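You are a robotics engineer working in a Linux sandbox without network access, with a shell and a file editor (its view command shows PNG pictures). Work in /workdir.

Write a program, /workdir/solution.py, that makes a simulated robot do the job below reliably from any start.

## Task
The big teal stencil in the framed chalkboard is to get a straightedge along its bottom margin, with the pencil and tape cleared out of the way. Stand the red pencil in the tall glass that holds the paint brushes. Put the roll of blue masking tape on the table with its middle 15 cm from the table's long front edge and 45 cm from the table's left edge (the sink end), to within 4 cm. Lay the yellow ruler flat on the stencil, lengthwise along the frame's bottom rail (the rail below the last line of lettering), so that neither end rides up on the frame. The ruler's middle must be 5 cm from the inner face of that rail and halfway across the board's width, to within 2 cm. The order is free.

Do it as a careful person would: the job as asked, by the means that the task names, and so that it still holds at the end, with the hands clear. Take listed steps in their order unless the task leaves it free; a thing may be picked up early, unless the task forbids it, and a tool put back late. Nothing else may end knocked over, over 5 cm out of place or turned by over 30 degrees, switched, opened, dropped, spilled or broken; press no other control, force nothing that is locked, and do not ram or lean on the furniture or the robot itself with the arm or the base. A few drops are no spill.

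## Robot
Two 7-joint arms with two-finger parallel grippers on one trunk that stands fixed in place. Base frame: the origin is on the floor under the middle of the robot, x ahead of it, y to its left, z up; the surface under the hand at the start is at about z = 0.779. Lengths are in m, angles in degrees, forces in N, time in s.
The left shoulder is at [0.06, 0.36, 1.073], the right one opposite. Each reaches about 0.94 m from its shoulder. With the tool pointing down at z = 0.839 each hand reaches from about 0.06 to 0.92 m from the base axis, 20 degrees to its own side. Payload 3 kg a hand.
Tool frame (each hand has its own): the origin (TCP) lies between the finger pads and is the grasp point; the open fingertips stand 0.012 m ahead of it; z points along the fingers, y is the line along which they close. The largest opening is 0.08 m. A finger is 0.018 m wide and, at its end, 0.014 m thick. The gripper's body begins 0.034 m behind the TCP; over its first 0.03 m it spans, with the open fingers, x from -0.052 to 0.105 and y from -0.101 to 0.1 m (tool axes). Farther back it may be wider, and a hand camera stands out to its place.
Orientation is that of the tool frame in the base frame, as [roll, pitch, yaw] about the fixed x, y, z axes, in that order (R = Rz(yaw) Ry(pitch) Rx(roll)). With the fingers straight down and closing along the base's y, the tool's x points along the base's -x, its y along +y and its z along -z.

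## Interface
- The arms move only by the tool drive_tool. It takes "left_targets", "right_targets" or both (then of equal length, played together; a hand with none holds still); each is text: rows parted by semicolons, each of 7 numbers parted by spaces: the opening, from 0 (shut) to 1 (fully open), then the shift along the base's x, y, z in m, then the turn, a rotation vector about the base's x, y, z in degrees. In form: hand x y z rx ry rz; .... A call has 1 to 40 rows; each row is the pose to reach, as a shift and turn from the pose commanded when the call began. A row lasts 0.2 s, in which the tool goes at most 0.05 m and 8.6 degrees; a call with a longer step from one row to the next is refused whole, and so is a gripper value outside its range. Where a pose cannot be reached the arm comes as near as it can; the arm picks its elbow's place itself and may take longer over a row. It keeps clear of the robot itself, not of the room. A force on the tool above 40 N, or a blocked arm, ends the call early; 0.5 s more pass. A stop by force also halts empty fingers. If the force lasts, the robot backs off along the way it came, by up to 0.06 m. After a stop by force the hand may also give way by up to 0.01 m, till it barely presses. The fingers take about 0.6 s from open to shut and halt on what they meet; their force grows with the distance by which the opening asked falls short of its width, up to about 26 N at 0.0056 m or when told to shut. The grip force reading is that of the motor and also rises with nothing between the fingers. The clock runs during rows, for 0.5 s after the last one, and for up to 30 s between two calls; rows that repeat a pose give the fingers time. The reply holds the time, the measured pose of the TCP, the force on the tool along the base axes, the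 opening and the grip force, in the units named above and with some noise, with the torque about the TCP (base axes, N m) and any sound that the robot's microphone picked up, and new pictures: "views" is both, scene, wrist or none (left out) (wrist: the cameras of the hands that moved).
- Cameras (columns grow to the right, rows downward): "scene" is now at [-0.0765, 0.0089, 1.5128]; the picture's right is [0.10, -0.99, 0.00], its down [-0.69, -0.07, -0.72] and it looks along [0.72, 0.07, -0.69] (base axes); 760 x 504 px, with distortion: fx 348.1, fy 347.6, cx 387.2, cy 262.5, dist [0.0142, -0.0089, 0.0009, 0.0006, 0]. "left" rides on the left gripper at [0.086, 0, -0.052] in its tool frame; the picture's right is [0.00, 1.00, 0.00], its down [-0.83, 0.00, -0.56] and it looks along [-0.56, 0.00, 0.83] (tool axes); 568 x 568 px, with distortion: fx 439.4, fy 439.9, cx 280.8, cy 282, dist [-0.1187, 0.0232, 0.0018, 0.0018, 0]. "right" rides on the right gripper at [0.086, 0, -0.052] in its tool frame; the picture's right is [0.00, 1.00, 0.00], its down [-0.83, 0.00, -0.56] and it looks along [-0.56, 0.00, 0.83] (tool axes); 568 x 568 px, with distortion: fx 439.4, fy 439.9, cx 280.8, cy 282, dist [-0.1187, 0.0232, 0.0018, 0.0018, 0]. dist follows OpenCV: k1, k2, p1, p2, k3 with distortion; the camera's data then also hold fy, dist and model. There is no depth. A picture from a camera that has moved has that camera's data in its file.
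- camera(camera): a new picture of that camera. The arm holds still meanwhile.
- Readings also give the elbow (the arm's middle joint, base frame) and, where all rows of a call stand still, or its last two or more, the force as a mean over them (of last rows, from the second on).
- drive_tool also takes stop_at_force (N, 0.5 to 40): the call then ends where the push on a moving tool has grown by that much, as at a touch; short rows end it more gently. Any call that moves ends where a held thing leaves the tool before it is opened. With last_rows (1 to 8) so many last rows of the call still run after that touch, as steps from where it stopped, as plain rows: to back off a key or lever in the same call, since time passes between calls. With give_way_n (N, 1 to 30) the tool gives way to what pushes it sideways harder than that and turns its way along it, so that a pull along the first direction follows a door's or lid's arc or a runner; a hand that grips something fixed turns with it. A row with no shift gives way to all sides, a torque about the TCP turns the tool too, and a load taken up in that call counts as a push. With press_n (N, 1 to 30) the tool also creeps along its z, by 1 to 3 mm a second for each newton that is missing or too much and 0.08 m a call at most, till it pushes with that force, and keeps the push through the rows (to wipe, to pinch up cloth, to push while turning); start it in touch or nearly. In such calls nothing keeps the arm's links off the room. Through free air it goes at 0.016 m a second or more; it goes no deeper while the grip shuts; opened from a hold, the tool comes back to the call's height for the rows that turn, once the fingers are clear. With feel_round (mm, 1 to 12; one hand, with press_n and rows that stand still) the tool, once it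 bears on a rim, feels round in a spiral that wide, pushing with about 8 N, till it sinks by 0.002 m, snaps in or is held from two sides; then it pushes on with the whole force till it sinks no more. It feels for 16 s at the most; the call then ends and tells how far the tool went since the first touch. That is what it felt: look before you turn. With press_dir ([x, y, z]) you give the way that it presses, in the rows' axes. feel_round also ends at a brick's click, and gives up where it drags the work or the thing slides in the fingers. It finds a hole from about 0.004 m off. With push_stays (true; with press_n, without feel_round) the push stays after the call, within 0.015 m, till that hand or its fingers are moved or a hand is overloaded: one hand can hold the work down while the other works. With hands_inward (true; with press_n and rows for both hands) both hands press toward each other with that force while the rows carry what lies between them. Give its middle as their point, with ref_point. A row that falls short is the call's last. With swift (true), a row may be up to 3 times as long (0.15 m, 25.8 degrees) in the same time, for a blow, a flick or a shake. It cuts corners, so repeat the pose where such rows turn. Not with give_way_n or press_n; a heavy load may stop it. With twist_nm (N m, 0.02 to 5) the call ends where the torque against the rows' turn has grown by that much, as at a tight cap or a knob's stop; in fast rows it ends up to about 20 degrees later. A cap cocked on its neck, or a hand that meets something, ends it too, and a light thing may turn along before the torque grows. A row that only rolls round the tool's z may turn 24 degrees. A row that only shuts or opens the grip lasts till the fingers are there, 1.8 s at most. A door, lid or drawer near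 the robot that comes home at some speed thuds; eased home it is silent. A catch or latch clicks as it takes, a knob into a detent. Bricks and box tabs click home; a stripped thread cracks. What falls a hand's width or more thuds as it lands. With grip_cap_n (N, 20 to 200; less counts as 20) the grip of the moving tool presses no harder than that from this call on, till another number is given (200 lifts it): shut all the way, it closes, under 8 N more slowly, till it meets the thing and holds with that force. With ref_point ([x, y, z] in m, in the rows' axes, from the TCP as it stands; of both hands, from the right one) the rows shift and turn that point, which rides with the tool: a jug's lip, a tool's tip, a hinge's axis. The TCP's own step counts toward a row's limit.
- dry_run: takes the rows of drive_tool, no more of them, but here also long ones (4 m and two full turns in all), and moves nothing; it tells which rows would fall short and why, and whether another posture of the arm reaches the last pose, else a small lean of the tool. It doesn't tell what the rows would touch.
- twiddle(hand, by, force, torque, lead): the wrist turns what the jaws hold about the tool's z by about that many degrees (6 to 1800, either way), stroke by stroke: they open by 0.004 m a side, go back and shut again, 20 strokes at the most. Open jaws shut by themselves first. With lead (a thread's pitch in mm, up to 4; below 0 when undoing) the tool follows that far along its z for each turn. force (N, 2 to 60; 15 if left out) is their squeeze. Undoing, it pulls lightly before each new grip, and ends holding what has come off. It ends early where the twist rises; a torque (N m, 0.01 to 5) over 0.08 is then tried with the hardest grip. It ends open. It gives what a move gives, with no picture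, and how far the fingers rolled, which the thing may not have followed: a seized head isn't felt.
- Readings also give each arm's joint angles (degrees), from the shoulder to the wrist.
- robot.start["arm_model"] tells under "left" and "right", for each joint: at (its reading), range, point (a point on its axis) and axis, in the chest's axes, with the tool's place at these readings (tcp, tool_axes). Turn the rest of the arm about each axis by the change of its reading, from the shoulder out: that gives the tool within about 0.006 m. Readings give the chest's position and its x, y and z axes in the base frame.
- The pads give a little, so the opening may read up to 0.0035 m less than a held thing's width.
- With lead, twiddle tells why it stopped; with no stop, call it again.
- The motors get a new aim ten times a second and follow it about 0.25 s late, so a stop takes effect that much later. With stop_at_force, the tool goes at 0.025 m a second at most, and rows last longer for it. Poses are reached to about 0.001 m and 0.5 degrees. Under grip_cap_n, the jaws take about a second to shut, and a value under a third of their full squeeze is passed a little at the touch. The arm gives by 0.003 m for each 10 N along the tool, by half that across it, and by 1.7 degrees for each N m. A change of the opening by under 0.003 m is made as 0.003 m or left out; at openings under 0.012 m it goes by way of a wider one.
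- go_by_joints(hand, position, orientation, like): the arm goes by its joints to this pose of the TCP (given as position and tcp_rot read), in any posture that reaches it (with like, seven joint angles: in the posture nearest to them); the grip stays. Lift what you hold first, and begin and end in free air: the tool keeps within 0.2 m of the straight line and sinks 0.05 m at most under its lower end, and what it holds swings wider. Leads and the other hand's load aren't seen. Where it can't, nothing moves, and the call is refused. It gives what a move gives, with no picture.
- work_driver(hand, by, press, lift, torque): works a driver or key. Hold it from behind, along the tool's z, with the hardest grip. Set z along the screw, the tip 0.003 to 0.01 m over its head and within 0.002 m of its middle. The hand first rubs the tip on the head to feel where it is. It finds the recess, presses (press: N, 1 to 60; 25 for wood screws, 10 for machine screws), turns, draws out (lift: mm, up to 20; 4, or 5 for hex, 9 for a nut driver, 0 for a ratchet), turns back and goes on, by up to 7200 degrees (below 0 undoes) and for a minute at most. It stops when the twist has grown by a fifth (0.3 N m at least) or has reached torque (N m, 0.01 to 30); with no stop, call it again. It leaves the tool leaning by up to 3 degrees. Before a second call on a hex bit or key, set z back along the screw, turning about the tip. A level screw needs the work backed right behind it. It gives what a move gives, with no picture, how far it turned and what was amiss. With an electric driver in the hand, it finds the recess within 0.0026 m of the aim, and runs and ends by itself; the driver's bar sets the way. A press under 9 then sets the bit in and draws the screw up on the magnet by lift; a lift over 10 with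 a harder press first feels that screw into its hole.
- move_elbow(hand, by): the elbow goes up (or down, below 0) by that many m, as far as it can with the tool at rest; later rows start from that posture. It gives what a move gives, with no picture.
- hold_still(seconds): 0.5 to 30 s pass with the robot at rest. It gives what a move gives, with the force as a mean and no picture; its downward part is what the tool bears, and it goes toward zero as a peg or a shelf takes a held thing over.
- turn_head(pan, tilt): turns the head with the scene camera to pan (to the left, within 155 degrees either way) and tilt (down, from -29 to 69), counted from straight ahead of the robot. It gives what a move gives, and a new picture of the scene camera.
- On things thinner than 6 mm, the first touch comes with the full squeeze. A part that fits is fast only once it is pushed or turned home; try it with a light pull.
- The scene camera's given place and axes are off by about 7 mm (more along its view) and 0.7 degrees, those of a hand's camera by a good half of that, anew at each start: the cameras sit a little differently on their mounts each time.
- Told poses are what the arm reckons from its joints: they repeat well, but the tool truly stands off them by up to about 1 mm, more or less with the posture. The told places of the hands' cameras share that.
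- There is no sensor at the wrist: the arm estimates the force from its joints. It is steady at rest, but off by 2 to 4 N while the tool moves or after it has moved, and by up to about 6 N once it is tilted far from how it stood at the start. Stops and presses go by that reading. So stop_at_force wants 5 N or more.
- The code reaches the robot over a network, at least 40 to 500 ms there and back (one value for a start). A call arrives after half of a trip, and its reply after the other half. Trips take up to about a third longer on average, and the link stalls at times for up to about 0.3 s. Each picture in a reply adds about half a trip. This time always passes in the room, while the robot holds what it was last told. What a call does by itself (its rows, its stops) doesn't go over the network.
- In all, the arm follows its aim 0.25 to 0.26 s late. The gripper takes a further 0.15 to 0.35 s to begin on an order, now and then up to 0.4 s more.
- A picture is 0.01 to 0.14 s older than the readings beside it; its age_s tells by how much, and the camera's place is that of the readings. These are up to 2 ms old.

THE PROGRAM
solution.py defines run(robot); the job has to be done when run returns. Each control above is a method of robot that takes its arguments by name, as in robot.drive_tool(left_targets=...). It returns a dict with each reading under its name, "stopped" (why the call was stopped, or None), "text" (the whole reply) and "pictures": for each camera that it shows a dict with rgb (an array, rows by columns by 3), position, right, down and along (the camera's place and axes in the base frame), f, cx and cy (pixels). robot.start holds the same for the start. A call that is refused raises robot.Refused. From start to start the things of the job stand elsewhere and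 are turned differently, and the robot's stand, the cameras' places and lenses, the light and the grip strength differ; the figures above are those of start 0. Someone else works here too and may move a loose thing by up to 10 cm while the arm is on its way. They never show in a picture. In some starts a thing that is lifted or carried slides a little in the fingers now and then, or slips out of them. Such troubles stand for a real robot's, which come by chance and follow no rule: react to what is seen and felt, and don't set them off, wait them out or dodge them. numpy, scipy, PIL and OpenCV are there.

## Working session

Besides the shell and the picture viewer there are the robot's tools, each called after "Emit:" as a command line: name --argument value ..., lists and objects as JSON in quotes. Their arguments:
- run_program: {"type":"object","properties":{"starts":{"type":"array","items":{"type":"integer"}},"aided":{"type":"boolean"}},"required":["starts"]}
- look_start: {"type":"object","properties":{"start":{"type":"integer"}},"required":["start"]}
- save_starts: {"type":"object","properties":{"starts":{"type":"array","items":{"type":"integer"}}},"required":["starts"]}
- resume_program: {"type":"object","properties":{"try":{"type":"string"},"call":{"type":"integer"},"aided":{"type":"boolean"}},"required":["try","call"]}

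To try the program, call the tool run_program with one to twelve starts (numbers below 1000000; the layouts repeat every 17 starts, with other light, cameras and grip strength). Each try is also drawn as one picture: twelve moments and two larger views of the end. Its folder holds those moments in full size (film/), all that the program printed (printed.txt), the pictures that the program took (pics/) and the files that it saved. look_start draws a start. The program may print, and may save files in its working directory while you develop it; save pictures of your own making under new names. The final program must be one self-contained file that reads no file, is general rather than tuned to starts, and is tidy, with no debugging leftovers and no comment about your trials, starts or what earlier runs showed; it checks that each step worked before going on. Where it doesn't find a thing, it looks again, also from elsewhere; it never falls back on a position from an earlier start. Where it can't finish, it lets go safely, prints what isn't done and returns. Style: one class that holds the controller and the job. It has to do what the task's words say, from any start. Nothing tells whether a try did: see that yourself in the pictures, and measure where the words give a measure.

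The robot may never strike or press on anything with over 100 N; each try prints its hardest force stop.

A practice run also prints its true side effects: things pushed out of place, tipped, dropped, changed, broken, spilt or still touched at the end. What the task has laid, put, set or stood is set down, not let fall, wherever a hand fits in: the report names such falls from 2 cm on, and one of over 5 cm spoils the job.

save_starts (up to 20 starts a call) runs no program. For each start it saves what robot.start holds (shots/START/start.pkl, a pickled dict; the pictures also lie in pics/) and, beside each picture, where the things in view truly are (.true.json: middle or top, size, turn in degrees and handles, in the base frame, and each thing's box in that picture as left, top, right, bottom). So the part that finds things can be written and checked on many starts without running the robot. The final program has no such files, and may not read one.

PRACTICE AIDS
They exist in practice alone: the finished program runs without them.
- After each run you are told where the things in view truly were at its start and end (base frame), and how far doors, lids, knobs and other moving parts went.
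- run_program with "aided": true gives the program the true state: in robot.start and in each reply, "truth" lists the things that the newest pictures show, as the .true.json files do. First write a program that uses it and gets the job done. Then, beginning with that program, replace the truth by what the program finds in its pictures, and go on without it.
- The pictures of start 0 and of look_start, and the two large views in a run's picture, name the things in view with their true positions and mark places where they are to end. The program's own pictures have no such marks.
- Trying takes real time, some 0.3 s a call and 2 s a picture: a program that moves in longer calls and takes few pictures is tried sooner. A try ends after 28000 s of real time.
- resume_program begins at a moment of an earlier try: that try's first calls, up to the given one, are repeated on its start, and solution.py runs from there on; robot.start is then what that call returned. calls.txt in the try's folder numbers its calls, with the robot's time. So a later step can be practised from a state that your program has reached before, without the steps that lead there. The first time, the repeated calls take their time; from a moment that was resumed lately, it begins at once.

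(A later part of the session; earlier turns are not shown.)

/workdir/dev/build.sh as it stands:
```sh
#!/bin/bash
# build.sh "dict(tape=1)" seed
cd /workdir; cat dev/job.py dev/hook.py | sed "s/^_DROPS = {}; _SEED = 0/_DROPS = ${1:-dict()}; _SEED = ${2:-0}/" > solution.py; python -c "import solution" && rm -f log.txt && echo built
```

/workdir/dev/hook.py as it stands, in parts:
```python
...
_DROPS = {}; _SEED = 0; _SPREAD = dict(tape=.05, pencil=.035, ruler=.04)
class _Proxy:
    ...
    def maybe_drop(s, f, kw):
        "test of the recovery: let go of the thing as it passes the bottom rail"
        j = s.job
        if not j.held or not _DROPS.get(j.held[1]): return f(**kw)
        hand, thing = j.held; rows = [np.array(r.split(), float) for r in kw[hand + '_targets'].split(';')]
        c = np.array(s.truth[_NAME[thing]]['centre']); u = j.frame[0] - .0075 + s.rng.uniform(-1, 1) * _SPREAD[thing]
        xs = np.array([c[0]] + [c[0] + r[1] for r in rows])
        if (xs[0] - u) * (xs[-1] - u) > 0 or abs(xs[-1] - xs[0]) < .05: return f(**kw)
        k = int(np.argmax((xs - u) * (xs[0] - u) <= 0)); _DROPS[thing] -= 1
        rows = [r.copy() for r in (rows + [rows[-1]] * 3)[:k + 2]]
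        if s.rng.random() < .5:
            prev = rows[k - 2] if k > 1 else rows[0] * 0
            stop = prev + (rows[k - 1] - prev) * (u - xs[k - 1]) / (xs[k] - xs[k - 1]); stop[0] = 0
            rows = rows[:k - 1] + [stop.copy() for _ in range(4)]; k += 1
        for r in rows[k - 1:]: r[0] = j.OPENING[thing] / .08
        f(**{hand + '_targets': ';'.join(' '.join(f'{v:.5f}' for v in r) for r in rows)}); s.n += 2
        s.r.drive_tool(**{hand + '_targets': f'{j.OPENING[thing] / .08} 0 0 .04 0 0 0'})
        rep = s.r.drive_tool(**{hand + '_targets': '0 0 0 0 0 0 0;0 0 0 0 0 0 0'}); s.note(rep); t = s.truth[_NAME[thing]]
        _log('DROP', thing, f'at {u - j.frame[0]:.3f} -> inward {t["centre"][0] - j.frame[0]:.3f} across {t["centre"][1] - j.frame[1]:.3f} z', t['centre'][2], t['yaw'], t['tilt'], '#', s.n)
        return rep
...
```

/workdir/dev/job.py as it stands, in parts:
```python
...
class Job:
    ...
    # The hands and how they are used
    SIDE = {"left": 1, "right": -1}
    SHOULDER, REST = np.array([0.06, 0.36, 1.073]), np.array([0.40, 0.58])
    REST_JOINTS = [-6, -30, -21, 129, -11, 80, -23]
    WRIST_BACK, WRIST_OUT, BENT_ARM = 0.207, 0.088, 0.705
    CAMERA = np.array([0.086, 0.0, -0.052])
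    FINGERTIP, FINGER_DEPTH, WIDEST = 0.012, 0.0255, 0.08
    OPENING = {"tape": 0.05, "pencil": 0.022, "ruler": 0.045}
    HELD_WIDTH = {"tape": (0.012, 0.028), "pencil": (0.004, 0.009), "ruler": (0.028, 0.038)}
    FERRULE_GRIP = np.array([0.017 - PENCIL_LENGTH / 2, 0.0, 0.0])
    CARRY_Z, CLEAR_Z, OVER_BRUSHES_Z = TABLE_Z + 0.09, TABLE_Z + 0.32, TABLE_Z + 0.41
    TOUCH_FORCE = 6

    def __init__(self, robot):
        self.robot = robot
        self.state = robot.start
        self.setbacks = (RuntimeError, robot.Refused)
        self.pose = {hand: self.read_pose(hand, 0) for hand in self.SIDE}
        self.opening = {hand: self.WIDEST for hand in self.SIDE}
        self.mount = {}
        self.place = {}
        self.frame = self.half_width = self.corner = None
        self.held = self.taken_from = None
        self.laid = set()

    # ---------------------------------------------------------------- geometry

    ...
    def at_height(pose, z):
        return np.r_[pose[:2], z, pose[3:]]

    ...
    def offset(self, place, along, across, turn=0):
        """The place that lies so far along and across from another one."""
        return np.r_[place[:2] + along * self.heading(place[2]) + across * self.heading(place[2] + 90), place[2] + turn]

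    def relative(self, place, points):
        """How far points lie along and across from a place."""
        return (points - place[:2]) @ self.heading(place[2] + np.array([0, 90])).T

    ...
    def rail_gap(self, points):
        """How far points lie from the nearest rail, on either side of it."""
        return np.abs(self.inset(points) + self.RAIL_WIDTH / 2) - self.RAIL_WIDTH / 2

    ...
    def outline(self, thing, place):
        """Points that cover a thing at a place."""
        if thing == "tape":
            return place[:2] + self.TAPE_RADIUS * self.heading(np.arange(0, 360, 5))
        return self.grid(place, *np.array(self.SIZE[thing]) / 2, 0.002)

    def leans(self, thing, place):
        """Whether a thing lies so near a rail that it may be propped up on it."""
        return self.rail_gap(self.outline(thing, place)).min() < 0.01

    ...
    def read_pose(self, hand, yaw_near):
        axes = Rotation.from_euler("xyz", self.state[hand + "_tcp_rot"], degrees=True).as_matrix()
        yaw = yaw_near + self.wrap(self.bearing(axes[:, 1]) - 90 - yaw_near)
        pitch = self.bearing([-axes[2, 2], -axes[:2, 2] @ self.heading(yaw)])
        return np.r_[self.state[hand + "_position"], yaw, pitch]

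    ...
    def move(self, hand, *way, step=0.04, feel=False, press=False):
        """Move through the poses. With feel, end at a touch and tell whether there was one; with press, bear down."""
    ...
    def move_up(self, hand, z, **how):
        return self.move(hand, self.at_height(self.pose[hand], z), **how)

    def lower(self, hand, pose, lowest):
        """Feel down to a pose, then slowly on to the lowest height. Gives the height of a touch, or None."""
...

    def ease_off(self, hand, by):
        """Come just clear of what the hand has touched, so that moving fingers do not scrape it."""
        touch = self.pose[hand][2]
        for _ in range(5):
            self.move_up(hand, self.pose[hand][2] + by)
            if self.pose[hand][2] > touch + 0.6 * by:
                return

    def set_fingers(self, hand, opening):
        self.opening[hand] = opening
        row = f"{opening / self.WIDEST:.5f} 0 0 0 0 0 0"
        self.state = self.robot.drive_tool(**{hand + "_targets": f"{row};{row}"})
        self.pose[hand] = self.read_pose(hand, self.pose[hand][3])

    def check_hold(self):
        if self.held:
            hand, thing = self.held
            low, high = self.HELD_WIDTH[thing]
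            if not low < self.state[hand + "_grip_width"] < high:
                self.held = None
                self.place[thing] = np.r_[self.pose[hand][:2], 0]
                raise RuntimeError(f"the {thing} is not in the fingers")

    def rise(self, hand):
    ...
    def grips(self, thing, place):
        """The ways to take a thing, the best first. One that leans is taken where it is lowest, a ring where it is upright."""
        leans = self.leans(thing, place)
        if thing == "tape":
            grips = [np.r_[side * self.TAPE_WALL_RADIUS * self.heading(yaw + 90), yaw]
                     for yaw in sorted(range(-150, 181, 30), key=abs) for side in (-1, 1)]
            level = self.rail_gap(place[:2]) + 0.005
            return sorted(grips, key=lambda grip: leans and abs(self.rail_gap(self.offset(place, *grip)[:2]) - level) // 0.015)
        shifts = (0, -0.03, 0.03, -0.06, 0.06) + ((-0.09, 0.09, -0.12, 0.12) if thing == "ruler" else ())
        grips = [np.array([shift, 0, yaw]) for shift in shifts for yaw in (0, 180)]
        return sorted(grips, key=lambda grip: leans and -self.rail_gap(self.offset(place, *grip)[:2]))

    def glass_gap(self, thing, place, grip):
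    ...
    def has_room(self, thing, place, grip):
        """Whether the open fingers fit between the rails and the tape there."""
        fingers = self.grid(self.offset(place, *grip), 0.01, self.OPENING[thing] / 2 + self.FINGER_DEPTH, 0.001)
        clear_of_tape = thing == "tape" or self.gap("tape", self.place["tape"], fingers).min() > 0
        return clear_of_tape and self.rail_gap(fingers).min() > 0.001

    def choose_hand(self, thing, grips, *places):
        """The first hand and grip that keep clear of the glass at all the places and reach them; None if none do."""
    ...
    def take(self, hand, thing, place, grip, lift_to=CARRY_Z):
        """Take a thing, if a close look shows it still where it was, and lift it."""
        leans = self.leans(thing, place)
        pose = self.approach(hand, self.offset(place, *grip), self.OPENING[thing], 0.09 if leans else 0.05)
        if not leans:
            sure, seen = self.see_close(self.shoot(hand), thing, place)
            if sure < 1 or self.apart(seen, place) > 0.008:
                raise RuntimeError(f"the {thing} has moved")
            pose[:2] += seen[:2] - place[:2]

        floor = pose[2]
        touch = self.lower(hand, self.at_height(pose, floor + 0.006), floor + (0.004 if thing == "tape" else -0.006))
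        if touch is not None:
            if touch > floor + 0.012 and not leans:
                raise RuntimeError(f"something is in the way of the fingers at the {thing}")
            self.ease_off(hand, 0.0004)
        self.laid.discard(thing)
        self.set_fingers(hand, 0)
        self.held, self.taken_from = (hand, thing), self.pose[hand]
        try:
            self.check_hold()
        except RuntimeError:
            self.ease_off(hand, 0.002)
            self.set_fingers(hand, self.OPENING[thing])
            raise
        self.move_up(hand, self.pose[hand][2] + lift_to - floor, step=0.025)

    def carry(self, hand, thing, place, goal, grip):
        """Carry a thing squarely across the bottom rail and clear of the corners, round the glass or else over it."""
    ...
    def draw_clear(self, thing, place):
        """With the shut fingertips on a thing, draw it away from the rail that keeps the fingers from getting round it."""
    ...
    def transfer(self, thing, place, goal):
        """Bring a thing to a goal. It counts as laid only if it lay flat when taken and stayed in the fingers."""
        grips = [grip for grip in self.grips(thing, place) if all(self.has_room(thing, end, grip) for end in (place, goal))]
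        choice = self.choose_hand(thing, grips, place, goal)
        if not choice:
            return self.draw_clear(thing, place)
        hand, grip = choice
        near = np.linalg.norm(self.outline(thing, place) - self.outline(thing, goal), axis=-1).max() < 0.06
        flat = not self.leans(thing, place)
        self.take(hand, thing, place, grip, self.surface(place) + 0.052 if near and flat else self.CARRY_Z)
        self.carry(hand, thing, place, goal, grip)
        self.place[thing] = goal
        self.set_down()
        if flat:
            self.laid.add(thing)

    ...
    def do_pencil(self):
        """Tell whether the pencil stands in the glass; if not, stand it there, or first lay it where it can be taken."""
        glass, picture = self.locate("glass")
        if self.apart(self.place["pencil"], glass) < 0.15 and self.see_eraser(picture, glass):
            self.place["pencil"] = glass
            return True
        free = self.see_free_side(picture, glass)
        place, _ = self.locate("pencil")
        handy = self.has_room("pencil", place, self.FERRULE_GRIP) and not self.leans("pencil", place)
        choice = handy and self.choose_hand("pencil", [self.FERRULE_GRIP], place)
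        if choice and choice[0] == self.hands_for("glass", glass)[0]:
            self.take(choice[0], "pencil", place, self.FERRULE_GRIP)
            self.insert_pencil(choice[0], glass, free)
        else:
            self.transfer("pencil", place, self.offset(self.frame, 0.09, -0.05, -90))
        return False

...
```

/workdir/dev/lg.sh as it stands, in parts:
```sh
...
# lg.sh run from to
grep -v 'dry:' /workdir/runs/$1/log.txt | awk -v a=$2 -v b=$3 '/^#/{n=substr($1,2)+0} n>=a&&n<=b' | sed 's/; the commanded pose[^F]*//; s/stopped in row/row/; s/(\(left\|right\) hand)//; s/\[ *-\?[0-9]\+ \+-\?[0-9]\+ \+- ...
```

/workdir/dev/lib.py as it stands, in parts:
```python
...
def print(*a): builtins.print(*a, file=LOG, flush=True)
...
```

```bash
cd /workdir; grep -v 'dry:' runs/012_start0/log.txt | awk '/^#/{n=substr($1,2)+0} n>=158&&n<=300' | sed 's/; the commanded pose[^F]*//; s/stopped in row/row/; s/(\(left\|right\) hand)//; s/F \[[^]]*\]//' | grep -v 'see glass\|see_free\|see_eraser' | cut -c1-150 | head -120
```

```text
#159 351.7 r [ 0.695  -0.2665  1.0996]   w 0.0223 [ 34  18 -30  93   9  72  84] 
#160 353.6 r [ 0.6962 -0.2671  0.8907]   w 0.0223 [ 32  32 -26 106  19  47  78] 
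#161 358.3 r [ 0.6955 -0.2677  0.8075]   w 0.0223 [ 31  41 -24 105  24  39  75] 
#162 361.0 r [ 0.6959 -0.2675  0.8003] row 11 : TOUCH w 0.0223 [ 30  42 -23 104  24  39  74] 
>> lower 0.8003
#163 361.8 r [ 0.6956 -0.2674  0.8004]   w 0.0223 [ 30  42 -23 105  24  39  74] 
#164 362.6 r [ 0.6958 -0.2675  0.8004]   w 0.0223 [ 30  42 -23 104  24  39  74] 
#165 363.4 r [ 0.6954 -0.2674  0.8015]   w 0.0223 [ 30  41 -23 105  24  39  74] 
#166 364.7 r [ 0.6954 -0.2673  0.8015]   w 0.0 [ 30  41 -23 105  24  39  74] 
#167 365.5 r [ 0.6958 -0.2672  0.8038]   w 0.0 [ 30  41 -23 105  24  39  74] 
#168 366.9 r [ 0.6957 -0.2674  0.8036]   w 0.022 [ 30  41 -23 104  24  40  74] 
SETBACK do_pencil RuntimeError('the pencil is not in the fingers') t 366.9
#169 369.2 r [ 0.6948 -0.268   1.0986]   w 0.022 [ 35  18 -31  94   9  71  84] 
#171 372.3 r [ 0.4    -0.5793  1.1893]   w 0.0799 [ 26 -43 -43 128 -28  87  -7] 
#173 373.7 r [ 0.4684 -0.4694  1.0986]   w 0.0799 [ 40 -11 -49 120 -12  93  -5] 
#174 picture 30 right
#176 376.4 r [ 0.6823 -0.2667  1.0983]   w 0.0799 [ 40  27 -42  82  18  90  -2] 
#177 picture 31 right
>> see pencil reach 0.25 sure 1.46 [  0.6855  -0.2049 -81.5   ] err [1.5 1.1] ang -85.0
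#179 378.0 r [ 0.6727 -0.2057  1.0995]   w 0.0799 [ 44  26 -39  82  18  89   3] 
#180 picture 32 right
>> see pencil reach 0.25 sure 1.47 [  0.686   -0.2072 -81.5   ] err [ 2.  -1.2] ang -85.0
>> choose_hand ('right', array([0.06, 0.  , 0.  ]))
#182 381.6 r [ 0.6942 -0.2671  1.0998]   w 0.022 [ 56  25 -57  93  22  74  77] 
#183 383.4 r [ 0.6955 -0.2659  0.8911]   w 0.022 [ 49  39 -46 104  35  52  69] 
#184 388.3 r [ 0.6955 -0.2666  0.8068]   w 0.022 [ 45  47 -40 103  42  45  65] 
#185 390.8 r [ 0.695  -0.2671  0.8003] row 9 : TOUCH w 0.022 [ 44  48 -39 103  42  45  64] 
>> lower 0.8003
#186 391.6 r [ 0.6951 -0.2671  0.8003]   w 0.022 [ 44  48 -39 103  42  45  64] 
#187 392.4 r [ 0.6936 -0.2669  0.8014]   w 0.022 [ 45  48 -39 104  42  44  64] 
#188 394.1 r [ 0.6937 -0.267   0.8013]   w 0.0 [ 45  48 -39 104  42  44  64] 
#189 394.9 r [ 0.6939 -0.2661  0.8032]   w 0.0 [ 45  48 -40 103  42  45  65] 
#190 396.1 r [ 0.694  -0.2668  0.803 ]   w 0.022 [ 45  48 -40 103  42  45  65] 
SETBACK do_pencil RuntimeError('the pencil is not in the fingers') t 396.1
#191 398.3 r [ 0.6941 -0.2668  1.0994]   w 0.022 [ 55  24 -56  93  21  73  77] 
#193 401.4 r [ 0.3998 -0.58    1.1887]   w 0.0797 [ 43 -56 -50 126 -40  96   4] 
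#194 JOINTS right [0.4, -0.5795, 1.1894] [-179.9, 0.0, -179.8] [ -6 -30 -21 129 -11  80 -23] None
#196 405.8 r [ 0.4671 -0.4694  1.0989]   w 0.0797 [  0  -8 -12 120  -6  92 -10] 
#197 picture 33 right
#199 408.3 r [ 0.6811 -0.2668  1.0988]   w 0.0797 [10 22 -2 83  2 88  7] 
#200 picture 34 right
>> see pencil reach 0.25 sure 1.45 [  0.6866  -0.2041 -82.    ] err [2.6 1.9] ang -85.0
#202 410.6 r [ 0.6733 -0.2037  1.0985]   w 0.0797 [13 22  0 82  3 87 13] 
#203 picture 35 right
>> see pencil reach 0.25 sure 1.48 [  0.6864  -0.2076 -81.5   ] err [ 2.4 -1.6] ang -85.0
>> choose_hand ('right', array([0.06, 0.  , 0.  ]))
#205 414.2 r [ 0.6958 -0.2671  1.099 ]   w 0.0218 [ 17  16 -10  93   3  71  88] 
#206 416.0 r [ 0.6953 -0.2665  0.8916]   w 0.0218 [ 16  29  -9 106   6  45  86] 
#207 421.0 r [ 0.6952 -0.2665  0.8069]   w 0.0218 [ 16  38  -8 106   8  37  85] 
#208 423.1 r [ 0.6949 -0.2674  0.8004] row 8 : TOUCH w 0.0218 [ 16  39  -8 105   8  36  85] 
>> lower 0.8004
#209 423.8 r [ 0.6948 -0.2674  0.8006]   w 0.022 [ 16  39  -8 106   8  36  85] 
#210 424.6 r [ 0.6949 -0.2674  0.8005]   w 0.0218 [ 16  39  -8 105   8  36  85] 
#211 425.4 r [ 0.6948 -0.2677  0.8016]   w 0.0218 [ 16  39  -8 105   8  37  85] 
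#212 426.8 r [ 0.6948 -0.2677  0.8016]   w 0.0 [ 16  39  -8 105   8  37  85] 
#213 427.6 r [ 0.6949 -0.2679  0.8035]   w 0.0 [ 16  38  -8 106   8  37  85] 
#214 428.9 r [ 0.6956 -0.2674  0.8037]   w 0.022 [ 16  38  -8 105   8  37  85] 
SETBACK do_pencil RuntimeError('the pencil is not in the fingers') t 428.9
#215 431.1 r [ 0.695  -0.267   1.0989]   w 0.022 [ 18  16 -11  94   3  70  88] 
#217 434.2 r [ 0.4001 -0.5803  1.1882]   w 0.0797 [  7 -34 -31 129 -17  82 -17] 
#219 435.6 r [ 0.4681 -0.4686  1.0997]   w 0.0797 [ 14  -8 -25 120  -8  92  -8] 
#220 picture 36 right
#222 438.1 r [ 0.682  -0.2681  1.0986]   w 0.0797 [ 20  22 -15  83   7  88   4] 
#223 picture 37 right
>> see pencil reach 0.25 sure 1.46 [  0.6858  -0.2052 -81.5   ] err [1.8 0.8] ang -85.0
#225 439.7 r [ 0.6724 -0.2055  1.0987]   w 0.0797 [ 24  22 -13  83   7  87  10] 
#226 picture 38 right
>> see pencil reach 0.25 sure 1.47 [  0.6864  -0.2076 -81.5   ] err [ 2.4 -1.6] ang -85.0
>> choose_hand ('right', array([0.06, 0.  , 0.  ]))
#228 443.4 r [ 0.6949 -0.2667  1.1003]   w 0.0225 [ 32  17 -26  94   8  71  85] 
#229 445.2 r [ 0.696  -0.2674  0.8906]   w 0.0225 [ 28  31 -22 106  15  46  80] 
#230 450.0 r [ 0.6949 -0.2662  0.8071]   w 0.0225 [ 27  40 -20 105  20  39  77] 
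#231 452.6 r [ 0.6955 -0.2669  0.8004] row 10 : TOUCH w 0.0225 [ 27  41 -20 105  20  38  77] 
>> lower 0.8004
#232 453.4 r [ 0.6956 -0.2668  0.8004]   w 0.0225 [ 27  41 -20 105  20  38  77] 
#233 454.2 r [ 0.6954 -0.2666  0.8013]   w 0.0225 [ 27  40 -20 105  20  38  77] 
#234 455.1 r [ 0.6969 -0.2666  0.8022] row 1 : the force on the tool passed its limit at 81 N (t  w 0.0193 [ 27  40 -20 105  20  37  77] 
#235 456.4 r [ 0.6969 -0.2666  0.8044]   w 0.0 [ 27  40 -20 105  20  38  77] 
#236 457.7 r [ 0.6969 -0.2665  0.8043]   w 0.022 [ 27  40 -20 105  20  38  77] 
SETBACK do_pencil RuntimeError('the pencil is not in the fingers') t 457.7
   MOVED pencil [0.684, -0.206, 0.809] -> [0.686, -0.203, 0.792] -84.0 164 t 460.1
#237 460.1 r [ 0.6961 -0.2665  1.0993]   w 0.022 [ 31  17 -26  93   8  71  85] 
#239 464.0 r [ 0.4013 -0.5794  1.1886]   w 0.0799 [ 22 -40 -41 128 -26  85  -9] 
#241 465.6 r [ 0.4686 -0.4671  1.0988]   w 0.0799 [ 33 -10 -42 120 -10  92  -6] 
#242 picture 39 right
#244 468.1 r [ 0.6835 -0.2674  1.1001]   w 0.0799 [ 36  26 -36  82  15  90  -1] 
#245 picture 40 right
>> see pencil reach 0.25 sure 1.36 [  0.6844  -0.2015 -84.    ] err [-1.6  1.5] ang -84.0
#247 470.5 r [ 0.6698 -0.2024  1.0991]   w 0.0799 [ 40  25 -34  83  15  89   6] 
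#248 picture 41 right
>> see pencil reach 0.25 sure 1.36 [  0.6846  -0.203  -84.5   ] err [-1.4 -0. ] ang -84.0
>> choose_hand None
>> choose_hand ('right', array([ 0. ,  0. , 84.5]))
#250 472.6 r [ 0.6849 -0.203   1.0982]   w 0.0 [ 44  19 -35  93  11  71   7] 
#251 474.5 r [ 0.6847 -0.2032  0.8719]   w 0.0 [ 40  35 -28 105  22  46   1] 
#252 478.3 r [ 0.6842 -0.2032  0.8087]   w 0.0 [ 38  41 -26 104  26  40  -2] 
#253 480.0 r [ 0.6843 -0.2026  0.8074] row 6 : TOUCH w 0.0 [ 38  42 -26 104  26  40  -2] 
>> lower 0.8074
   MOVED pencil [0.686, -0.202, 0.792] -> [0.71, -0.203, 0.792] -84.0 72 t 482.2
#254 482.2 r [ 0.7311 -0.2034  0.8018]   w 0.0 [ 34  49 -24  91  26  46  -1] 
#255 483.8 r [ 0.7311 -0.2029  0.8897]   w 0.0 [ 36  40 -27  92  21  53   1] 
>> draw_clear pencil
>> do_pencil False
#256 485.7 r [ 0.7311 -0.203   1.0983]   w 0.0 [ 37  28 -31  79  15  77   5] 
#258 489.1 r [ 0.4683 -0.4679  1.0997]   w 0.0796 [ 34 -10 -43 120 -10  92  -6] 
#259 picture 42 right
#261 491.8 r [ 0.6711 -0.2031  1.0991]   w 0.0796 [ 37  25 -30  82  14  89   6] 
#262 picture 43 right
>> see pencil reach 0.25 sure 1.38 [  0.7092  -0.2029 -84.5   ] err [-0.8  0.1] ang -84.0
#264 494.0 r [ 0.6948 -0.2043  1.0997]   w 0.0796 [ 36  30 -32  75  17  91   5] 
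#265 picture 44 right
>> see pencil reach 0.25 sure 1.37 [  0.7082  -0.2026 -84.5   ] err [-1.8  0.4] ang -84.0
>> choose_hand ('right', array([0.03, 0.  , 0.  ]))
#267 497.8 r [ 0.7113 -0.2327  1.0977]   w 0.022 [ 49  26 -47  88  20  75  84] 
#268 499.6 r [ 0.7116 -0.2318  0.8912]   w 0.022 [ 45  40 -39  99  30  53  78] 
#269 504.5 r [ 0.7111 -0.2327  0.8074]   w 0.022 [ 41  47 -34  99  35  45  75] 
#270 507.0 r [ 0.7115 -0.2322  0.8011] row 10 : TOUCH w 0.022 [ 40  48 -33  98  35  45  75] 
>> lower 0.8011
#271 507.8 r [ 0.7115 -0.2321  0.8011]   w 0.022 [ 40  48 -33  98  35  45  75] 
#272 508.6 r [ 0.7112 -0.2323  0.8013]   w 0.022 [ 41  48 -33  98  35  44  74] 
```

```bash
cd /workdir; grep -v 'dry:' runs/012_start0/log.txt | awk '/^#/{n=substr($1,2)+0} n>=273&&n<=425' | sed 's/; the commanded pose[^F]*//; s/stopped in row/row/; s/(\(left\|right\) hand)//; s/F \[[^]]*\]//; s/\[ *-\?[0-9]\+ \+-\?[0-9]\+ \+-\?[0-9]\+ \+-\?[0-9]\+ \+-\?[0-9]\+ \+-\?[0-9]\+ \+-\?[0-9]\+\]//' | grep -v 'see glass\|see_free\|see_eraser\|picture\| 1\.[01][0-9]* *\]' | cut -c1-130 | head -90
```

```text
#273 509.4 r [ 0.7113 -0.2323  0.8025]   w 0.022  
#274 510.8 r [ 0.7113 -0.2324  0.8025]   w 0.0061  
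#275 511.9 r [ 0.7107 -0.2328  0.8702]   w 0.0061  rel [0.03   0.0004 0.0101] -84.0 71
#277 513.5 r [ 0.7465 -0.1316  0.8702]   w 0.0061  rel [0.0296 0.0004 0.0102] -90.0 71
#278 517.3 r [ 0.7471 -0.132   0.8089]   w 0.0061  rel [0.03   0.0008 0.0099] -90.0 71
#279 520.1 r [ 0.747  -0.1321  0.8025] row 11 : TOUCH w 0.0061  rel [0.0301 0.0008 0.0104] -90.0 71
>> lower 0.8025
#280 520.9 r [ 0.7471 -0.1318  0.8043]   w 0.0061  rel [0.0298 0.0007 0.0102] -90.0 71
#281 522.0 r [ 0.7471 -0.1318  0.8043]   w 0.0221  
#282 523.2 r [ 0.7468 -0.1325  0.8683]   w 0.0221  
>> do_pencil False
>> see pencil reach 0.25 sure 1.16 [  0.7461  -0.1022 -90.5   ] err [-1.9 -0.2] ang -90.0
>> choose_hand None
>> choose_hand ('right', array([0, 0, 0]))
#292 538.9 r [ 0.7463 -0.1018  0.8521]   w 0.022  
>> see_close pencil reach 0 sure 7.70 [  0.7452  -0.0995 -90.5   ] err [-2.8  2.5] ang -90.0
#294 542.0 r [ 0.7452 -0.1005  0.8055]   w 0.022  
#295 544.2 r [ 0.7448 -0.0994  0.8013] row 8 : TOUCH w 0.022  
>> lower 0.8013
#296 545.8 r [ 0.7448 -0.0994  0.8013]   w 0.022  
#297 546.6 r [ 0.7448 -0.0994  0.8013]   w 0.022  
#298 547.4 r [ 0.7448 -0.0994  0.8013]   w 0.022  
#299 548.1 r [ 0.7445 -0.0986  0.8022]   w 0.022  
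#300 549.5 r [ 0.7445 -0.0986  0.8022]   w 0.0061  
#301 550.6 r [ 0.7446 -0.099   0.8418]   w 0.0061  rel [-0.004   0.0004  0.0098] -90.0 71
#303 551.5 r [ 0.7467 -0.1022  0.8419]   w 0.0061  rel [-0.0037  0.0003  0.0099] -90.0 71
#304 553.9 r [ 0.7468 -0.1024  0.8088]   w 0.0061  rel [-0.0035  0.0002  0.0098] -90.0 71
#305 556.4 r [ 0.747  -0.1022  0.8021] row 10 : TOUCH w 0.0061  rel [-0.0038  0.      0.0101] -90.0 71
>> lower 0.8021
#306 557.1 r [ 0.747  -0.1029  0.804 ]   w 0.0061  rel [-0.0041  0.001   0.01  ] -90.0 71
#307 558.5 r [ 0.7469 -0.1029  0.804 ]   w 0.0221  
#308 559.7 r [ 0.7464 -0.1028  0.8691]   w 0.0221  
>> do_pencil False
>> see pencil reach 0.25 sure 1.22 [  0.7462  -0.1068 -90.    ] err [-0.8  0.2] ang -90.0
>> choose_hand None
>> choose_hand ('right', array([0, 0, 0]))
#318 574.3 r [ 0.7458 -0.1072  0.8506]   w 0.022  
>> see_close pencil reach 0 sure 7.72 [  0.7452  -0.1041 -90.    ] err [-1.8  2.9] ang -90.0
#320 577.2 r [ 0.7452 -0.1039  0.8076]   w 0.022  
#321 579.5 r [ 0.7451 -0.1036  0.8014] row 8 : TOUCH w 0.0221  
>> lower 0.8014
#322 580.2 r [ 0.7451 -0.1036  0.8014]   w 0.0221  
#323 581.0 r [ 0.7454 -0.1037  0.8024]   w 0.022  
#324 582.4 r [ 0.7454 -0.1037  0.8024]   w 0.0061  
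#325 583.4 r [ 0.7454 -0.1041  0.8418]   w 0.0061  rel [-0.0029  0.0006  0.0098] -90.0 71
#327 584.2 r [ 0.7467 -0.1023  0.8414]   w 0.0061  rel [-0.0027  0.0003  0.0104] -90.0 71
#328 586.6 r [ 0.7466 -0.1026  0.8092]   w 0.0061  rel [-0.0034  0.0005  0.0102] -90.0 72
#329 589.5 r [ 0.7465 -0.1016  0.8023] row 10 : TOUCH w 0.0061  rel [-0.0034  0.0005  0.0103] -90.0 72
>> lower 0.8023
#330 590.2 r [ 0.7466 -0.1017  0.8044]   w 0.0061  rel [-0.0033  0.0004  0.0104] -90.0 72
#331 591.8 r [ 0.7465 -0.1017  0.8044]   w 0.0221  
#332 593.0 r [ 0.7468 -0.1021  0.8684]   w 0.0221  
>> do_pencil False
>> see ruler reach 0.25 sure 1.76 [  0.4344  -0.0838 -85.    ] err [-0.6 -0.8] ang -85.0
>> choose_hand ('right', array([0, 0, 0]))
#344 617.0 r [ 0.4343 -0.0842  0.8409]   w 0.045  
>> see_close ruler reach 0 sure 3.44 [  0.4327  -0.0839 -85.    ] err [-2.3 -0.9] ang -85.0
#346 619.9 r [ 0.4328 -0.0842  0.7973]   w 0.045  
#347 622.1 r [ 0.4326 -0.0843  0.7913] row 8 : TOUCH w 0.045  
>> lower 0.7913
#348 622.9 r [ 0.4327 -0.0843  0.7913]   w 0.045  
#349 623.7 r [ 0.433  -0.0845  0.7924]   w 0.045  
#350 625.1 r [ 0.4327 -0.0838  0.7922]   w 0.0329  
#351 626.5 r [ 0.4329 -0.0838  0.87  ]   w 0.0329  rel [0.0008 0.0002 0.012 ] -85.0 0
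#353 628.9 r [ 0.7098 -0.0529  0.8699]   w 0.0329  rel [0.0009 0.0002 0.0119] -89.0 0
#354 632.7 r [ 0.7109 -0.0533  0.8086]   w 0.0329  rel [0.0003 0.0001 0.0116] -89.0 0
#355 635.6 r [ 0.7103 -0.0522  0.802 ] row 12 : TOUCH w 0.0329  rel [0.0002 0.0007 0.012 ] -89.0 0
>> lower 0.802
#356 636.5 r [ 0.7101 -0.0523  0.804 ]   w 0.0329  rel [0.0003 0.0009 0.012 ] -89.0 0
#357 637.9 r [ 0.7101 -0.0523  0.8038]   w 0.0448  
#358 639.1 r [ 0.7104 -0.0527  0.8688]   w 0.0448  
>> do_ruler False
>> see ruler reach 0.25 sure 1.90 [  0.7107  -0.0525 -89.5   ] err [-0.3 -0.5] ang -90.0
>> do_ruler True
>> see tape reach 0.25 sure 3.33 [0.459 0.298 0.   ] err [-0.  0.] ang -76.0
>> do_tape True
>> see pencil reach 0.25 sure 1.22 [  0.7476  -0.105  -92.    ] err [-2.4  0. ] ang -92.0
>> choose_hand None
>> choose_hand ('right', array([0, 0, 0]))
#379 670.6 r [ 0.7482 -0.1054  0.8514]   w 0.0221  
>> see_close pencil reach 0 sure 7.69 [  0.7477  -0.1013 -92.    ] err [-2.3  3.7] ang -92.0
#381 673.7 r [ 0.7482 -0.1013  0.8061]   w 0.0221  
   MOVED ruler [0.711, -0.052, 0.79] -> [0.721, -0.04, 0.79] -107.0 0 t 675.2
#382 675.2 r [ 0.7488 -0.1013  0.8042] row 5 : TOUCH w 0.0221  
>> lower 0.8042
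#383 676.0 r [ 0.7474 -0.101   0.8041]   w 0.0221  
#384 676.8 r [ 0.7477 -0.101   0.8051]   w 0.0221  
   MOVED pencil [0.75, -0.105, 0.792] -> [0.756, -0.105, 0.792] -93.0 123 t 677.8
#385 677.8 r [ 0.7485 -0.1007  0.8073] row 1 : the force on the tool passed its limit at 40 N (t  w 0.0  
#386 678.6 r [ 0.7471 -0.1008  0.8074]   w 0.0  
```

```bash
cd /workdir; cat dev/job.py > solution.py; cat >> solution.py <<'E'

def run(robot):
    j = Job(robot); h = 'left'
    j.pose[h] = j.read_pose(h, -90); j.opening[h] = 0.045
    j.move_up(h, 0.86)
    def close(rows, **kw):
        r = robot.drive_tool(left_targets=';'.join(f'{w / .08:.5f} 0 0 0 0 0 0' for w in rows), **kw)
        j.state = r; j.pose[h] = j.read_pose(h, -90); j.opening[h] = rows[-1]
        return f"t {r['time_s']:.1f} z {r['left_position'][2]} w {r['left_grip_width']} F {r['left_contact_force'][2]} " + (r['stopped'] or 'ok')[:70]
    for name, spot, floor in (('stencil', (0.745, 0.0), 0.801), ('table', (0.50, 0.08), 0.791)):
        j.move(h, np.r_[j.pose[h][:2], 0.87, -90, 0], np.r_[spot, 0.87, -90, 0])
        for k, (rows, cap) in enumerate([([.0415, .038, .0345, .031], 30), ([.0415, .038, .0345, .031], 30), ([.031, .031], 30), ([.031, .031], 30)]):
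            j.opening[h] = 0.045
            pose = np.r_[spot[0], spot[1] + 0.013 * k, floor + 0.02, -90, 0]
            j.move(h, pose)
            touch = j.lower(h, j.at_height(pose, floor + 0.006), floor - 0.006)
            out = close(rows, grip_cap_n=cap)
            print(name, len(rows), cap, 'touch', touch, out)
            if 'limit' in out and float(out.split(' at ')[1].split()[0]) > 70: j.move_up(h, 0.87); return
            j.move_up(h, floor + 0.02)
    j.move_up(h, 0.9)
E
grep -n ' 254\.' runs/011_start6/calls.txt
```

```text
195:195 254.2 s drive_tool
```

Emit:
resume_program --try "011_start6" --call 193 --aided true

```text
start 6: the program ran to its end; ended at 316 s after 44 calls; force stops 0; side effects: ruler was dropped, not set down; ruler was let fall 7 cm into its place; picture: runs/013_start6/film.png
truly, at the start (base frame, m): pencil middle [0.681, -0.12, 0.792], turned -70.0 degrees; tall glass middle [0.44, -0.402, 0.854], turned -165.0 degrees; masking tape middle [0.7, 0.07, 0.801], turned -90.0 degrees; wooden table leaf top [0.41, -0.08, 0.779], turned -90.0 degrees; ruler middle [0.425, 0.0, 0.78], turned -85.0 degrees; screen transfer middle [0.753, -0.05, 0.789], its own corners [[0.606, 0.178, 0.789], [0.606, -0.279, 0.789], [0.9, -0.279, 0.789], [0.9, 0.178, 0.789]], 99% lying open; art brush middle [0.457, -0.413, 0.903], turned -71.0 degrees; art brush middle [0.448, -0.422, 0.905], turned -68.0 degrees; art brush middle [0.431, -0.422, 0.905], turned -116.0 degrees; art brush middle [0.422, -0.413, 0.905], turned -147.0 degrees; red paste jar middle [0.664, -0.353, 0.802], turned 5.0 degrees; yellow paste jar middle [0.738, -0.348, 0.802], turned 5.0 degrees
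truly, at the end (base frame, m): pencil middle [0.439, -0.382, 0.879], turned -80.0 degrees; tall glass middle [0.44, -0.402, 0.854], turned -165.0 degrees; masking tape middle [0.411, 0.301, 0.791], turned -123.0 degrees; wooden table leaf top [0.41, -0.08, 0.779], turned -90.0 degrees; ruler middle [0.667, -0.049, 0.79], turned -89.0 degrees; screen transfer middle [0.753, -0.05, 0.789], its own corners [[0.606, 0.178, 0.789], [0.606, -0.279, 0.789], [0.9, -0.279, 0.789], [0.9, 0.178, 0.789]], 99% lying open; art brush middle [0.431, -0.422, 0.905], turned -116.0 degrees; art brush middle [0.448, -0.422, 0.905], turned -68.0 degrees; art brush middle [0.422, -0.413, 0.905], turned -147.0 degrees; art brush middle [0.457, -0.413, 0.903], turned -71.0 degrees; hardboard panel middle [0.794, -0.114, 0.781], turned -90.0 degrees; craft mat middle [0.821, -0.113, 0.779], turned -90.0 degrees
stencil 4 30 touch 0.8008 t 257.8 z 0.8008 w 0.0309 F 0.1 ok
stencil 4 30 touch 0.8009 t 266.1 z 0.8009 w 0.0302 F 0.5 ok
stencil 2 30 touch 0.8008 t 274.0 z 0.8009 w 0.0315 F 0.8 ok
stencil 2 30 touch 0.8007 t 281.6 z 0.8008 w 0.0315 F -0.7 ok
table 4 30 touch 0.7908 t 291.4 z 0.7908 w 0.0315 F 0.3 ok
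table 4 30 touch 0.7906 t 298.7 z 0.7906 w 0.0315 F 0.0 ok
table 2 30 touch 0.7907 t 306.3 z 0.7907 w 0.0315 F 0.0 ok
table 2 30 touch 0.7908 t 313.5 z 0.7908 w 0.0306 F -0.6 ok
```

```bash
cd /workdir; cat dev/job.py > solution.py; cat >> solution.py <<'E'

def run(robot):
    j = Job(robot); h = 'left'
    j.pose[h] = j.read_pose(h, -90); j.opening[h] = 0.045
    j.move_up(h, 0.86)
    def close(w):
        r = robot.drive_tool(left_targets=';'.join([f'{w / .08:.5f} 0 0 0 0 0 0'] * 2), grip_cap_n=30)
        j.state = r; j.pose[h] = j.read_pose(h, -90); j.opening[h] = w
        return f"z {r['left_position'][2]} w {r['left_grip_width']} G {r['left_finger_force']} F {r['left_contact_force'][2]} " + (r['stopped'] or 'ok')[:70]
    floor = 0.801
    for k in range(22):
        ruler = k < 12
        j.opening[h] = 0.045 if ruler else 0.022
        spot = (0.667 + (0.003, -0.003, 0)[k % 3], -0.049 + (0, .03, -.03, .06)[k % 4]) if ruler else (0.735 + 0.004 * (k - 12), 0.05 - 0.011 * (k - 12))
        pose = np.r_[spot, floor + 0.02, -89, 0]
        j.move(h, pose)
        touch = j.lower(h, j.at_height(pose, floor + 0.006), floor - 0.006)
        out = close(0.028 if ruler else 0.002)
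        if 'limit' in out and float(out.split(' at ')[1].split()[0]) > 60: print(out); j.move_up(h, 0.87); return
        if ruler:
            j.opening[h] = 0; j.move_up(h, floor + 0.012); out += f" lifted w {j.state['left_grip_width']} G {j.state['left_finger_force']}"
            j.lower(h, np.r_[0.667, spot[1], floor + 0.006, -89, 0], floor - 0.006); j.ease_off(h, 0.002); j.set_fingers(h, 0.045)
        print('ruler' if ruler else 'bare', touch, out)
        j.move_up(h, floor + 0.02)
    j.move_up(h, 0.9)
E
```

```text
(no output)
```

Emit:
resume_program --try "011_start6" --call 193 --aided true

```text
start 6: the program crashed; ended at 493 s after 163 calls; force stops 0; side effects: none; picture: runs/014_start6/film.png
truly, at the start (base frame, m): pencil middle [0.681, -0.12, 0.792], turned -70.0 degrees; tall glass middle [0.44, -0.402, 0.854], turned -165.0 degrees; masking tape middle [0.7, 0.07, 0.801], turned -90.0 degrees; wooden table leaf top [0.41, -0.08, 0.779], turned -90.0 degrees; ruler middle [0.425, 0.0, 0.78], turned -85.0 degrees; screen transfer middle [0.753, -0.05, 0.789], its own corners [[0.606, 0.178, 0.789], [0.606, -0.279, 0.789], [0.9, -0.279, 0.789], [0.9, 0.178, 0.789]], 99% lying open; art brush middle [0.457, -0.413, 0.903], turned -71.0 degrees; art brush middle [0.448, -0.422, 0.905], turned -68.0 degrees; art brush middle [0.431, -0.422, 0.905], turned -116.0 degrees; art brush middle [0.422, -0.413, 0.905], turned -147.0 degrees; red paste jar middle [0.664, -0.353, 0.802], turned 5.0 degrees; yellow paste jar middle [0.738, -0.348, 0.802], turned 5.0 degrees
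truly, at the end (base frame, m): pencil middle [0.439, -0.382, 0.879], turned -80.0 degrees; tall glass middle [0.44, -0.402, 0.854], turned -165.0 degrees; masking tape middle [0.411, 0.301, 0.791], turned -123.0 degrees; wooden table leaf top [0.41, -0.08, 0.779], turned -90.0 degrees; ruler middle [0.669, -0.049, 0.79], turned -90.0 degrees; screen transfer middle [0.754, -0.05, 0.789], its own corners [[0.607, 0.178, 0.789], [0.606, -0.279, 0.789], [0.9, -0.279, 0.789], [0.901, 0.178, 0.789]], 99% lying open; hardboard panel middle [0.794, -0.114, 0.781], turned -90.0 degrees; craft mat middle [0.821, -0.113, 0.779], turned -90.0 degrees; framed chalkboard middle [0.92, -0.051, 0.803], turned -90.0 degrees; art brush middle [0.431, -0.422, 0.905], turned -116.0 degrees; yellow paste jar middle [0.739, -0.348, 0.802], turned 5.0 degrees; art brush middle [0.448, -0.422, 0.905], turned -68.0 degrees; art brush middle [0.422, -0.413, 0.905], turned -147.0 degrees; art brush middle [0.457, -0.413, 0.903], turned -71.0 degrees; red paste jar middle [0.664, -0.354, 0.802], turned 5.0 degrees; white paste jar middle [0.812, -0.37, 0.802], turned 5.0 degrees
ruler 0.8008 z 0.8009 w 0.0329 G 28.8 F -0.2 ok lifted w 0.0329 G 28.5
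ruler 0.8009 z 0.8009 w 0.0329 G 29.1 F -0.7 ok lifted w 0.0329 G 28.8
ruler 0.8006 z 0.8007 w 0.0329 G 28.9 F 0.1 ok lifted w 0.0329 G 29.6
ruler 0.8009 z 0.8009 w 0.033 G 28.6 F -0.8 ok lifted w 0.033 G 28.8
ruler 0.8011 z 0.8011 w 0.0329 G 30.0 F -0.6 ok lifted w 0.0329 G 29.4
ruler 0.8009 z 0.8009 w 0.0329 G 29.1 F 0.4 ok lifted w 0.0329 G 29.4
ruler 0.8009 z 0.801 w 0.0329 G 29.4 F -0.3 ok lifted w 0.0329 G 29.0
ruler 0.8009 z 0.8009 w 0.0329 G 28.7 F 0.0 ok lifted w 0.0329 G 28.5
ruler 0.8007 z 0.8007 w 0.0329 G 29.2 F 0.2 ok lifted w 0.0329 G 29.7
ruler 0.8009 z 0.801 w 0.0329 G 29.0 F -0.7 ok lifted w 0.0329 G 29.0
ruler 0.8008 z 0.801 w 0.033 G 29.2 F -0.4 ok lifted w 0.033 G 29.1
ruler 0.801 z 0.801 w 0.033 G 28.4 F 0.3 ok lifted w 0.033 G 28.9
bare 0.8009 z 0.8009 w 0.0022 G 0.1 F 0.1 ok
bare 0.8009 z 0.801 w 0.0013 G 0.2 F -0.3 ok
bare 0.801 z 0.801 w 0.0009 G 0.0 F 0.5 ok
bare 0.8007 z 0.8008 w 0.002 G 0.1 F 0.5 ok
bare 0.8007 z 0.8008 w 0.0072 G 0.1 F -0.1 ok
bare 0.8007 z 0.8007 w 0.0025 G 0.0 F 1.5 ok
bare 0.8007 z 0.8008 w 0.0016 G 0.0 F -0.3 ok
bare 0.8008 z 0.8008 w 0.002 G 0.0 F -0.6 ok
Traceback (most recent call last):
  File "solution.py", line 921, in run
    touch = j.lower(h, j.at_height(pose, floor + 0.006), floor - 0.006)
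  File "solution.py", line 211, in lower
    while self.pose[hand][2] > z + 0.001 and self.move(hand, self.at_height(pose, z), step=step, feel=True):
                                             ~~~~~~~~~^^^^^^^^^^^^^^^^^^^^^^^^^^^^^^^^^^^^^^^^^^^^^^^^^^^^^
  File "solution.py", line 201, in move
    raise RuntimeError(f"the {hand} hand fell short of its aim")
RuntimeError: the left hand fell short of its aim
```

```bash
cd /workdir/dev; python - <<'E'
s=open('job.py').read()
def rep(a,b):
    global s
    assert s.count(a)==1,(s.count(a),a)
    s=s.replace(a,b)
rep('"ruler": (0.028, 0.038)}','"ruler": (0.030, 0.038)}')
rep('''    TOUCH_FORCE = 6
''','''    TOUCH_FORCE, GRIP_FORCE = 6, 30
''')
rep('''        self.laid = set()
''','''        self.laid = set()
        self.misses = dict.fromkeys(self.OPENING, 0)
''')
rep('''    def ease_off(self, hand, by):
        """Come just clear of what the hand has touched, so that moving fingers do not scrape it."""
        touch = self.pose[hand][2]
        for _ in range(5):
            self.move_up(hand, self.pose[hand][2] + by)
            if self.pose[hand][2] > touch + 0.6 * by:
                return

''','')
rep('''        self.state = self.robot.drive_tool(**{hand + "_targets": f"{row};{row}"})
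        self.pose[hand] = self.read_pose(hand, self.pose[hand][3])
''','''        self.state = self.robot.drive_tool(**{hand + "_targets": ";".join([row] * 3)}, grip_cap_n=self.GRIP_FORCE)
        self.pose[hand] = self.read_pose(hand, self.pose[hand][3])

    def let_go(self, hand, thing):
        """Come just clear of the surface, so that the fingertips do not scrape it, and open them."""
        touch = self.pose[hand][2]
        for _ in range(3):
            if self.pose[hand][2] < touch + 0.001:
                self.move_up(hand, self.pose[hand][2] + 0.002)
        self.held = None
        self.set_fingers(hand, self.OPENING[thing])
''')
rep('''        if touch is not None:
            if touch > floor + 0.012 and not leans:
                raise RuntimeError(f"something is in the way of the fingers at the {thing}")
            self.ease_off(hand, 0.0004)
        self.laid.discard(thing)
        self.set_fingers(hand, 0)
        self.held, self.taken_from = (hand, thing), self.pose[hand]
        try:
            self.check_hold()
        except RuntimeError:
            self.ease_off(hand, 0.002)
            self.set_fingers(hand, self.OPENING[thing])
            raise
        self.move_up(hand, self.pose[hand][2] + lift_to - floor, step=0.025)
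''','''        self.laid.discard(thing)
        self.misses[thing] += 1
        if touch is not None and touch > floor + 0.012 and not leans:
            raise RuntimeError(f"something is in the way of the fingers at the {thing}")
        self.set_fingers(hand, self.HELD_WIDTH[thing][0] - 0.003)
        if not self.holds(hand, thing):
            self.let_go(hand, thing)
            raise RuntimeError(f"the fingers missed the {thing}")
        self.held, self.taken_from = (hand, thing), self.pose[hand]
        self.misses[thing] = self.opening[hand] = 0
        self.move_up(hand, self.pose[hand][2] + lift_to - floor, step=0.025)
''')
rep('''    def check_hold(self):
        if self.held:
            hand, thing = self.held
            low, high = self.HELD_WIDTH[thing]
            if not low < self.state[hand + "_grip_width"] < high:
                self.held = None
                self.place[thing] = np.r_[self.pose[hand][:2], 0]
                raise RuntimeError(f"the {thing} is not in the fingers")
''','''    def holds(self, hand, thing):
        low, high = self.HELD_WIDTH[thing]
        return low < self.state[hand + "_grip_width"] < high

    def check_hold(self):
        if self.held and not self.holds(*self.held):
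            (hand, thing), self.held = self.held, None
            self.place[thing] = np.r_[self.pose[hand][:2], 0]
            raise RuntimeError(f"the {thing} slipped out of the fingers")
''')
rep('''        self.ease_off(hand, 0.002)
        self.held = None
        self.set_fingers(hand, self.OPENING[thing])
        self.move_up(hand, self.CARRY_Z, step=0.025)
''','''        self.let_go(hand, thing)
        self.move_up(hand, self.CARRY_Z, step=0.025)
''')
rep('''        grips = [np.array([shift, 0, yaw]) for shift in shifts for yaw in (0, 180)]
        return sorted(grips, key=lambda grip: leans and -self.rail_gap(self.offset(place, *grip)[:2]))
''','''        if leans:
            points = self.outline(thing, place).reshape(-1, 2)
            gaps = self.rail_gap(points)
            prop = np.sign(self.relative(place, points[gaps < max(gaps.min(), 0) + 0.002].mean(0))[0])
            shifts = sorted((shift for shift in shifts if shift * prop <= 0), key=abs, reverse=True)
        return [np.array([shift, 0, yaw]) for shift in shifts for yaw in (0, 180)]
''')
rep('''        choice = self.choose_hand(thing, grips, place, goal)
        if not choice:
            return self.draw_clear(thing, place)
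''','''        choice = self.choose_hand(thing, grips[self.misses[thing]:], place, goal)
        if not choice:
            self.misses[thing] = 0
            return self.draw_clear(thing, place)
''')
rep('self.offset(self.frame, 0.09, -0.05, -90)','self.offset(self.frame, 0.09, -0.12, -60)')
open('job.py','w').write(s)
E
grep -n ease_off job.py; sed -n '/def grips/,/def glass_gap/p' job.py
```

```text
    def grips(self, thing, place):
        """The ways to take a thing, the best first. One that leans is taken where it is lowest, a ring where it is upright."""
        leans = self.leans(thing, place)
        if thing == "tape":
            grips = [np.r_[side * self.TAPE_WALL_RADIUS * self.heading(yaw + 90), yaw]
                     for yaw in sorted(range(-150, 181, 30), key=abs) for side in (-1, 1)]
            level = self.rail_gap(place[:2]) + 0.005
            return sorted(grips, key=lambda grip: leans and abs(self.rail_gap(self.offset(place, *grip)[:2]) - level) // 0.015)
        shifts = (0, -0.03, 0.03, -0.06, 0.06) + ((-0.09, 0.09, -0.12, 0.12) if thing == "ruler" else ())
        if leans:
            points = self.outline(thing, place).reshape(-1, 2)
            gaps = self.rail_gap(points)
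            prop = np.sign(self.relative(place, points[gaps < max(gaps.min(), 0) + 0.002].mean(0))[0])
            shifts = sorted((shift for shift in shifts if shift * prop <= 0), key=abs, reverse=True)
        return [np.array([shift, 0, yaw]) for shift in shifts for yaw in (0, 180)]

    def glass_gap(self, thing, place, grip):
```

```bash
cd /workdir/dev; python - <<'E'
s=open('job.py').read()
a='''        handy = self.has_room("pencil", place, self.FERRULE_GRIP) and not self.leans("pencil", place)
        choice = handy and self.choose_hand("pencil", [self.FERRULE_GRIP], place)
'''
b='''        handy = self.has_room("pencil", place, self.FERRULE_GRIP) and not self.leans("pencil", place)
        choice = handy and self.misses["pencil"] < 2 and self.choose_hand("pencil", [self.FERRULE_GRIP], place)
'''
assert a in s; open('job.py','w').write(s.replace(a,b))
h=open('hook.py').read()
a='''        if (xs[0] - u) * (xs[-1] - u) > 0 or abs(xs[-1] - xs[0]) < .05: return f(**kw)
        k = int(np.argmax((xs - u) * (xs[0] - u) <= 0)); _DROPS[thing] -= 1
        rows = [r.copy() for r in (rows + [rows[-1]] * 3)[:k + 2]]
        if s.rng.random() < .5:
'''
b='''        up = thing == 'pencil' and rows[-1][3] > .15 and s.rng.random() < .4
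        if not up and ((xs[0] - u) * (xs[-1] - u) > 0 or abs(xs[-1] - xs[0]) < .05): return f(**kw)
        k = int(s.rng.integers(2, len(rows))) if up else int(np.argmax((xs - u) * (xs[0] - u) <= 0)); _DROPS[thing] -= 1
        rows = [r.copy() for r in (rows + [rows[-1]] * 3)[:k + 2]]
        if not up and s.rng.random() < .5:
'''
assert a in h; open('hook.py','w').write(h.replace(a,b))
E
./build.sh "dict(ruler=1,pencil=1)" 3
```

```text
built
```

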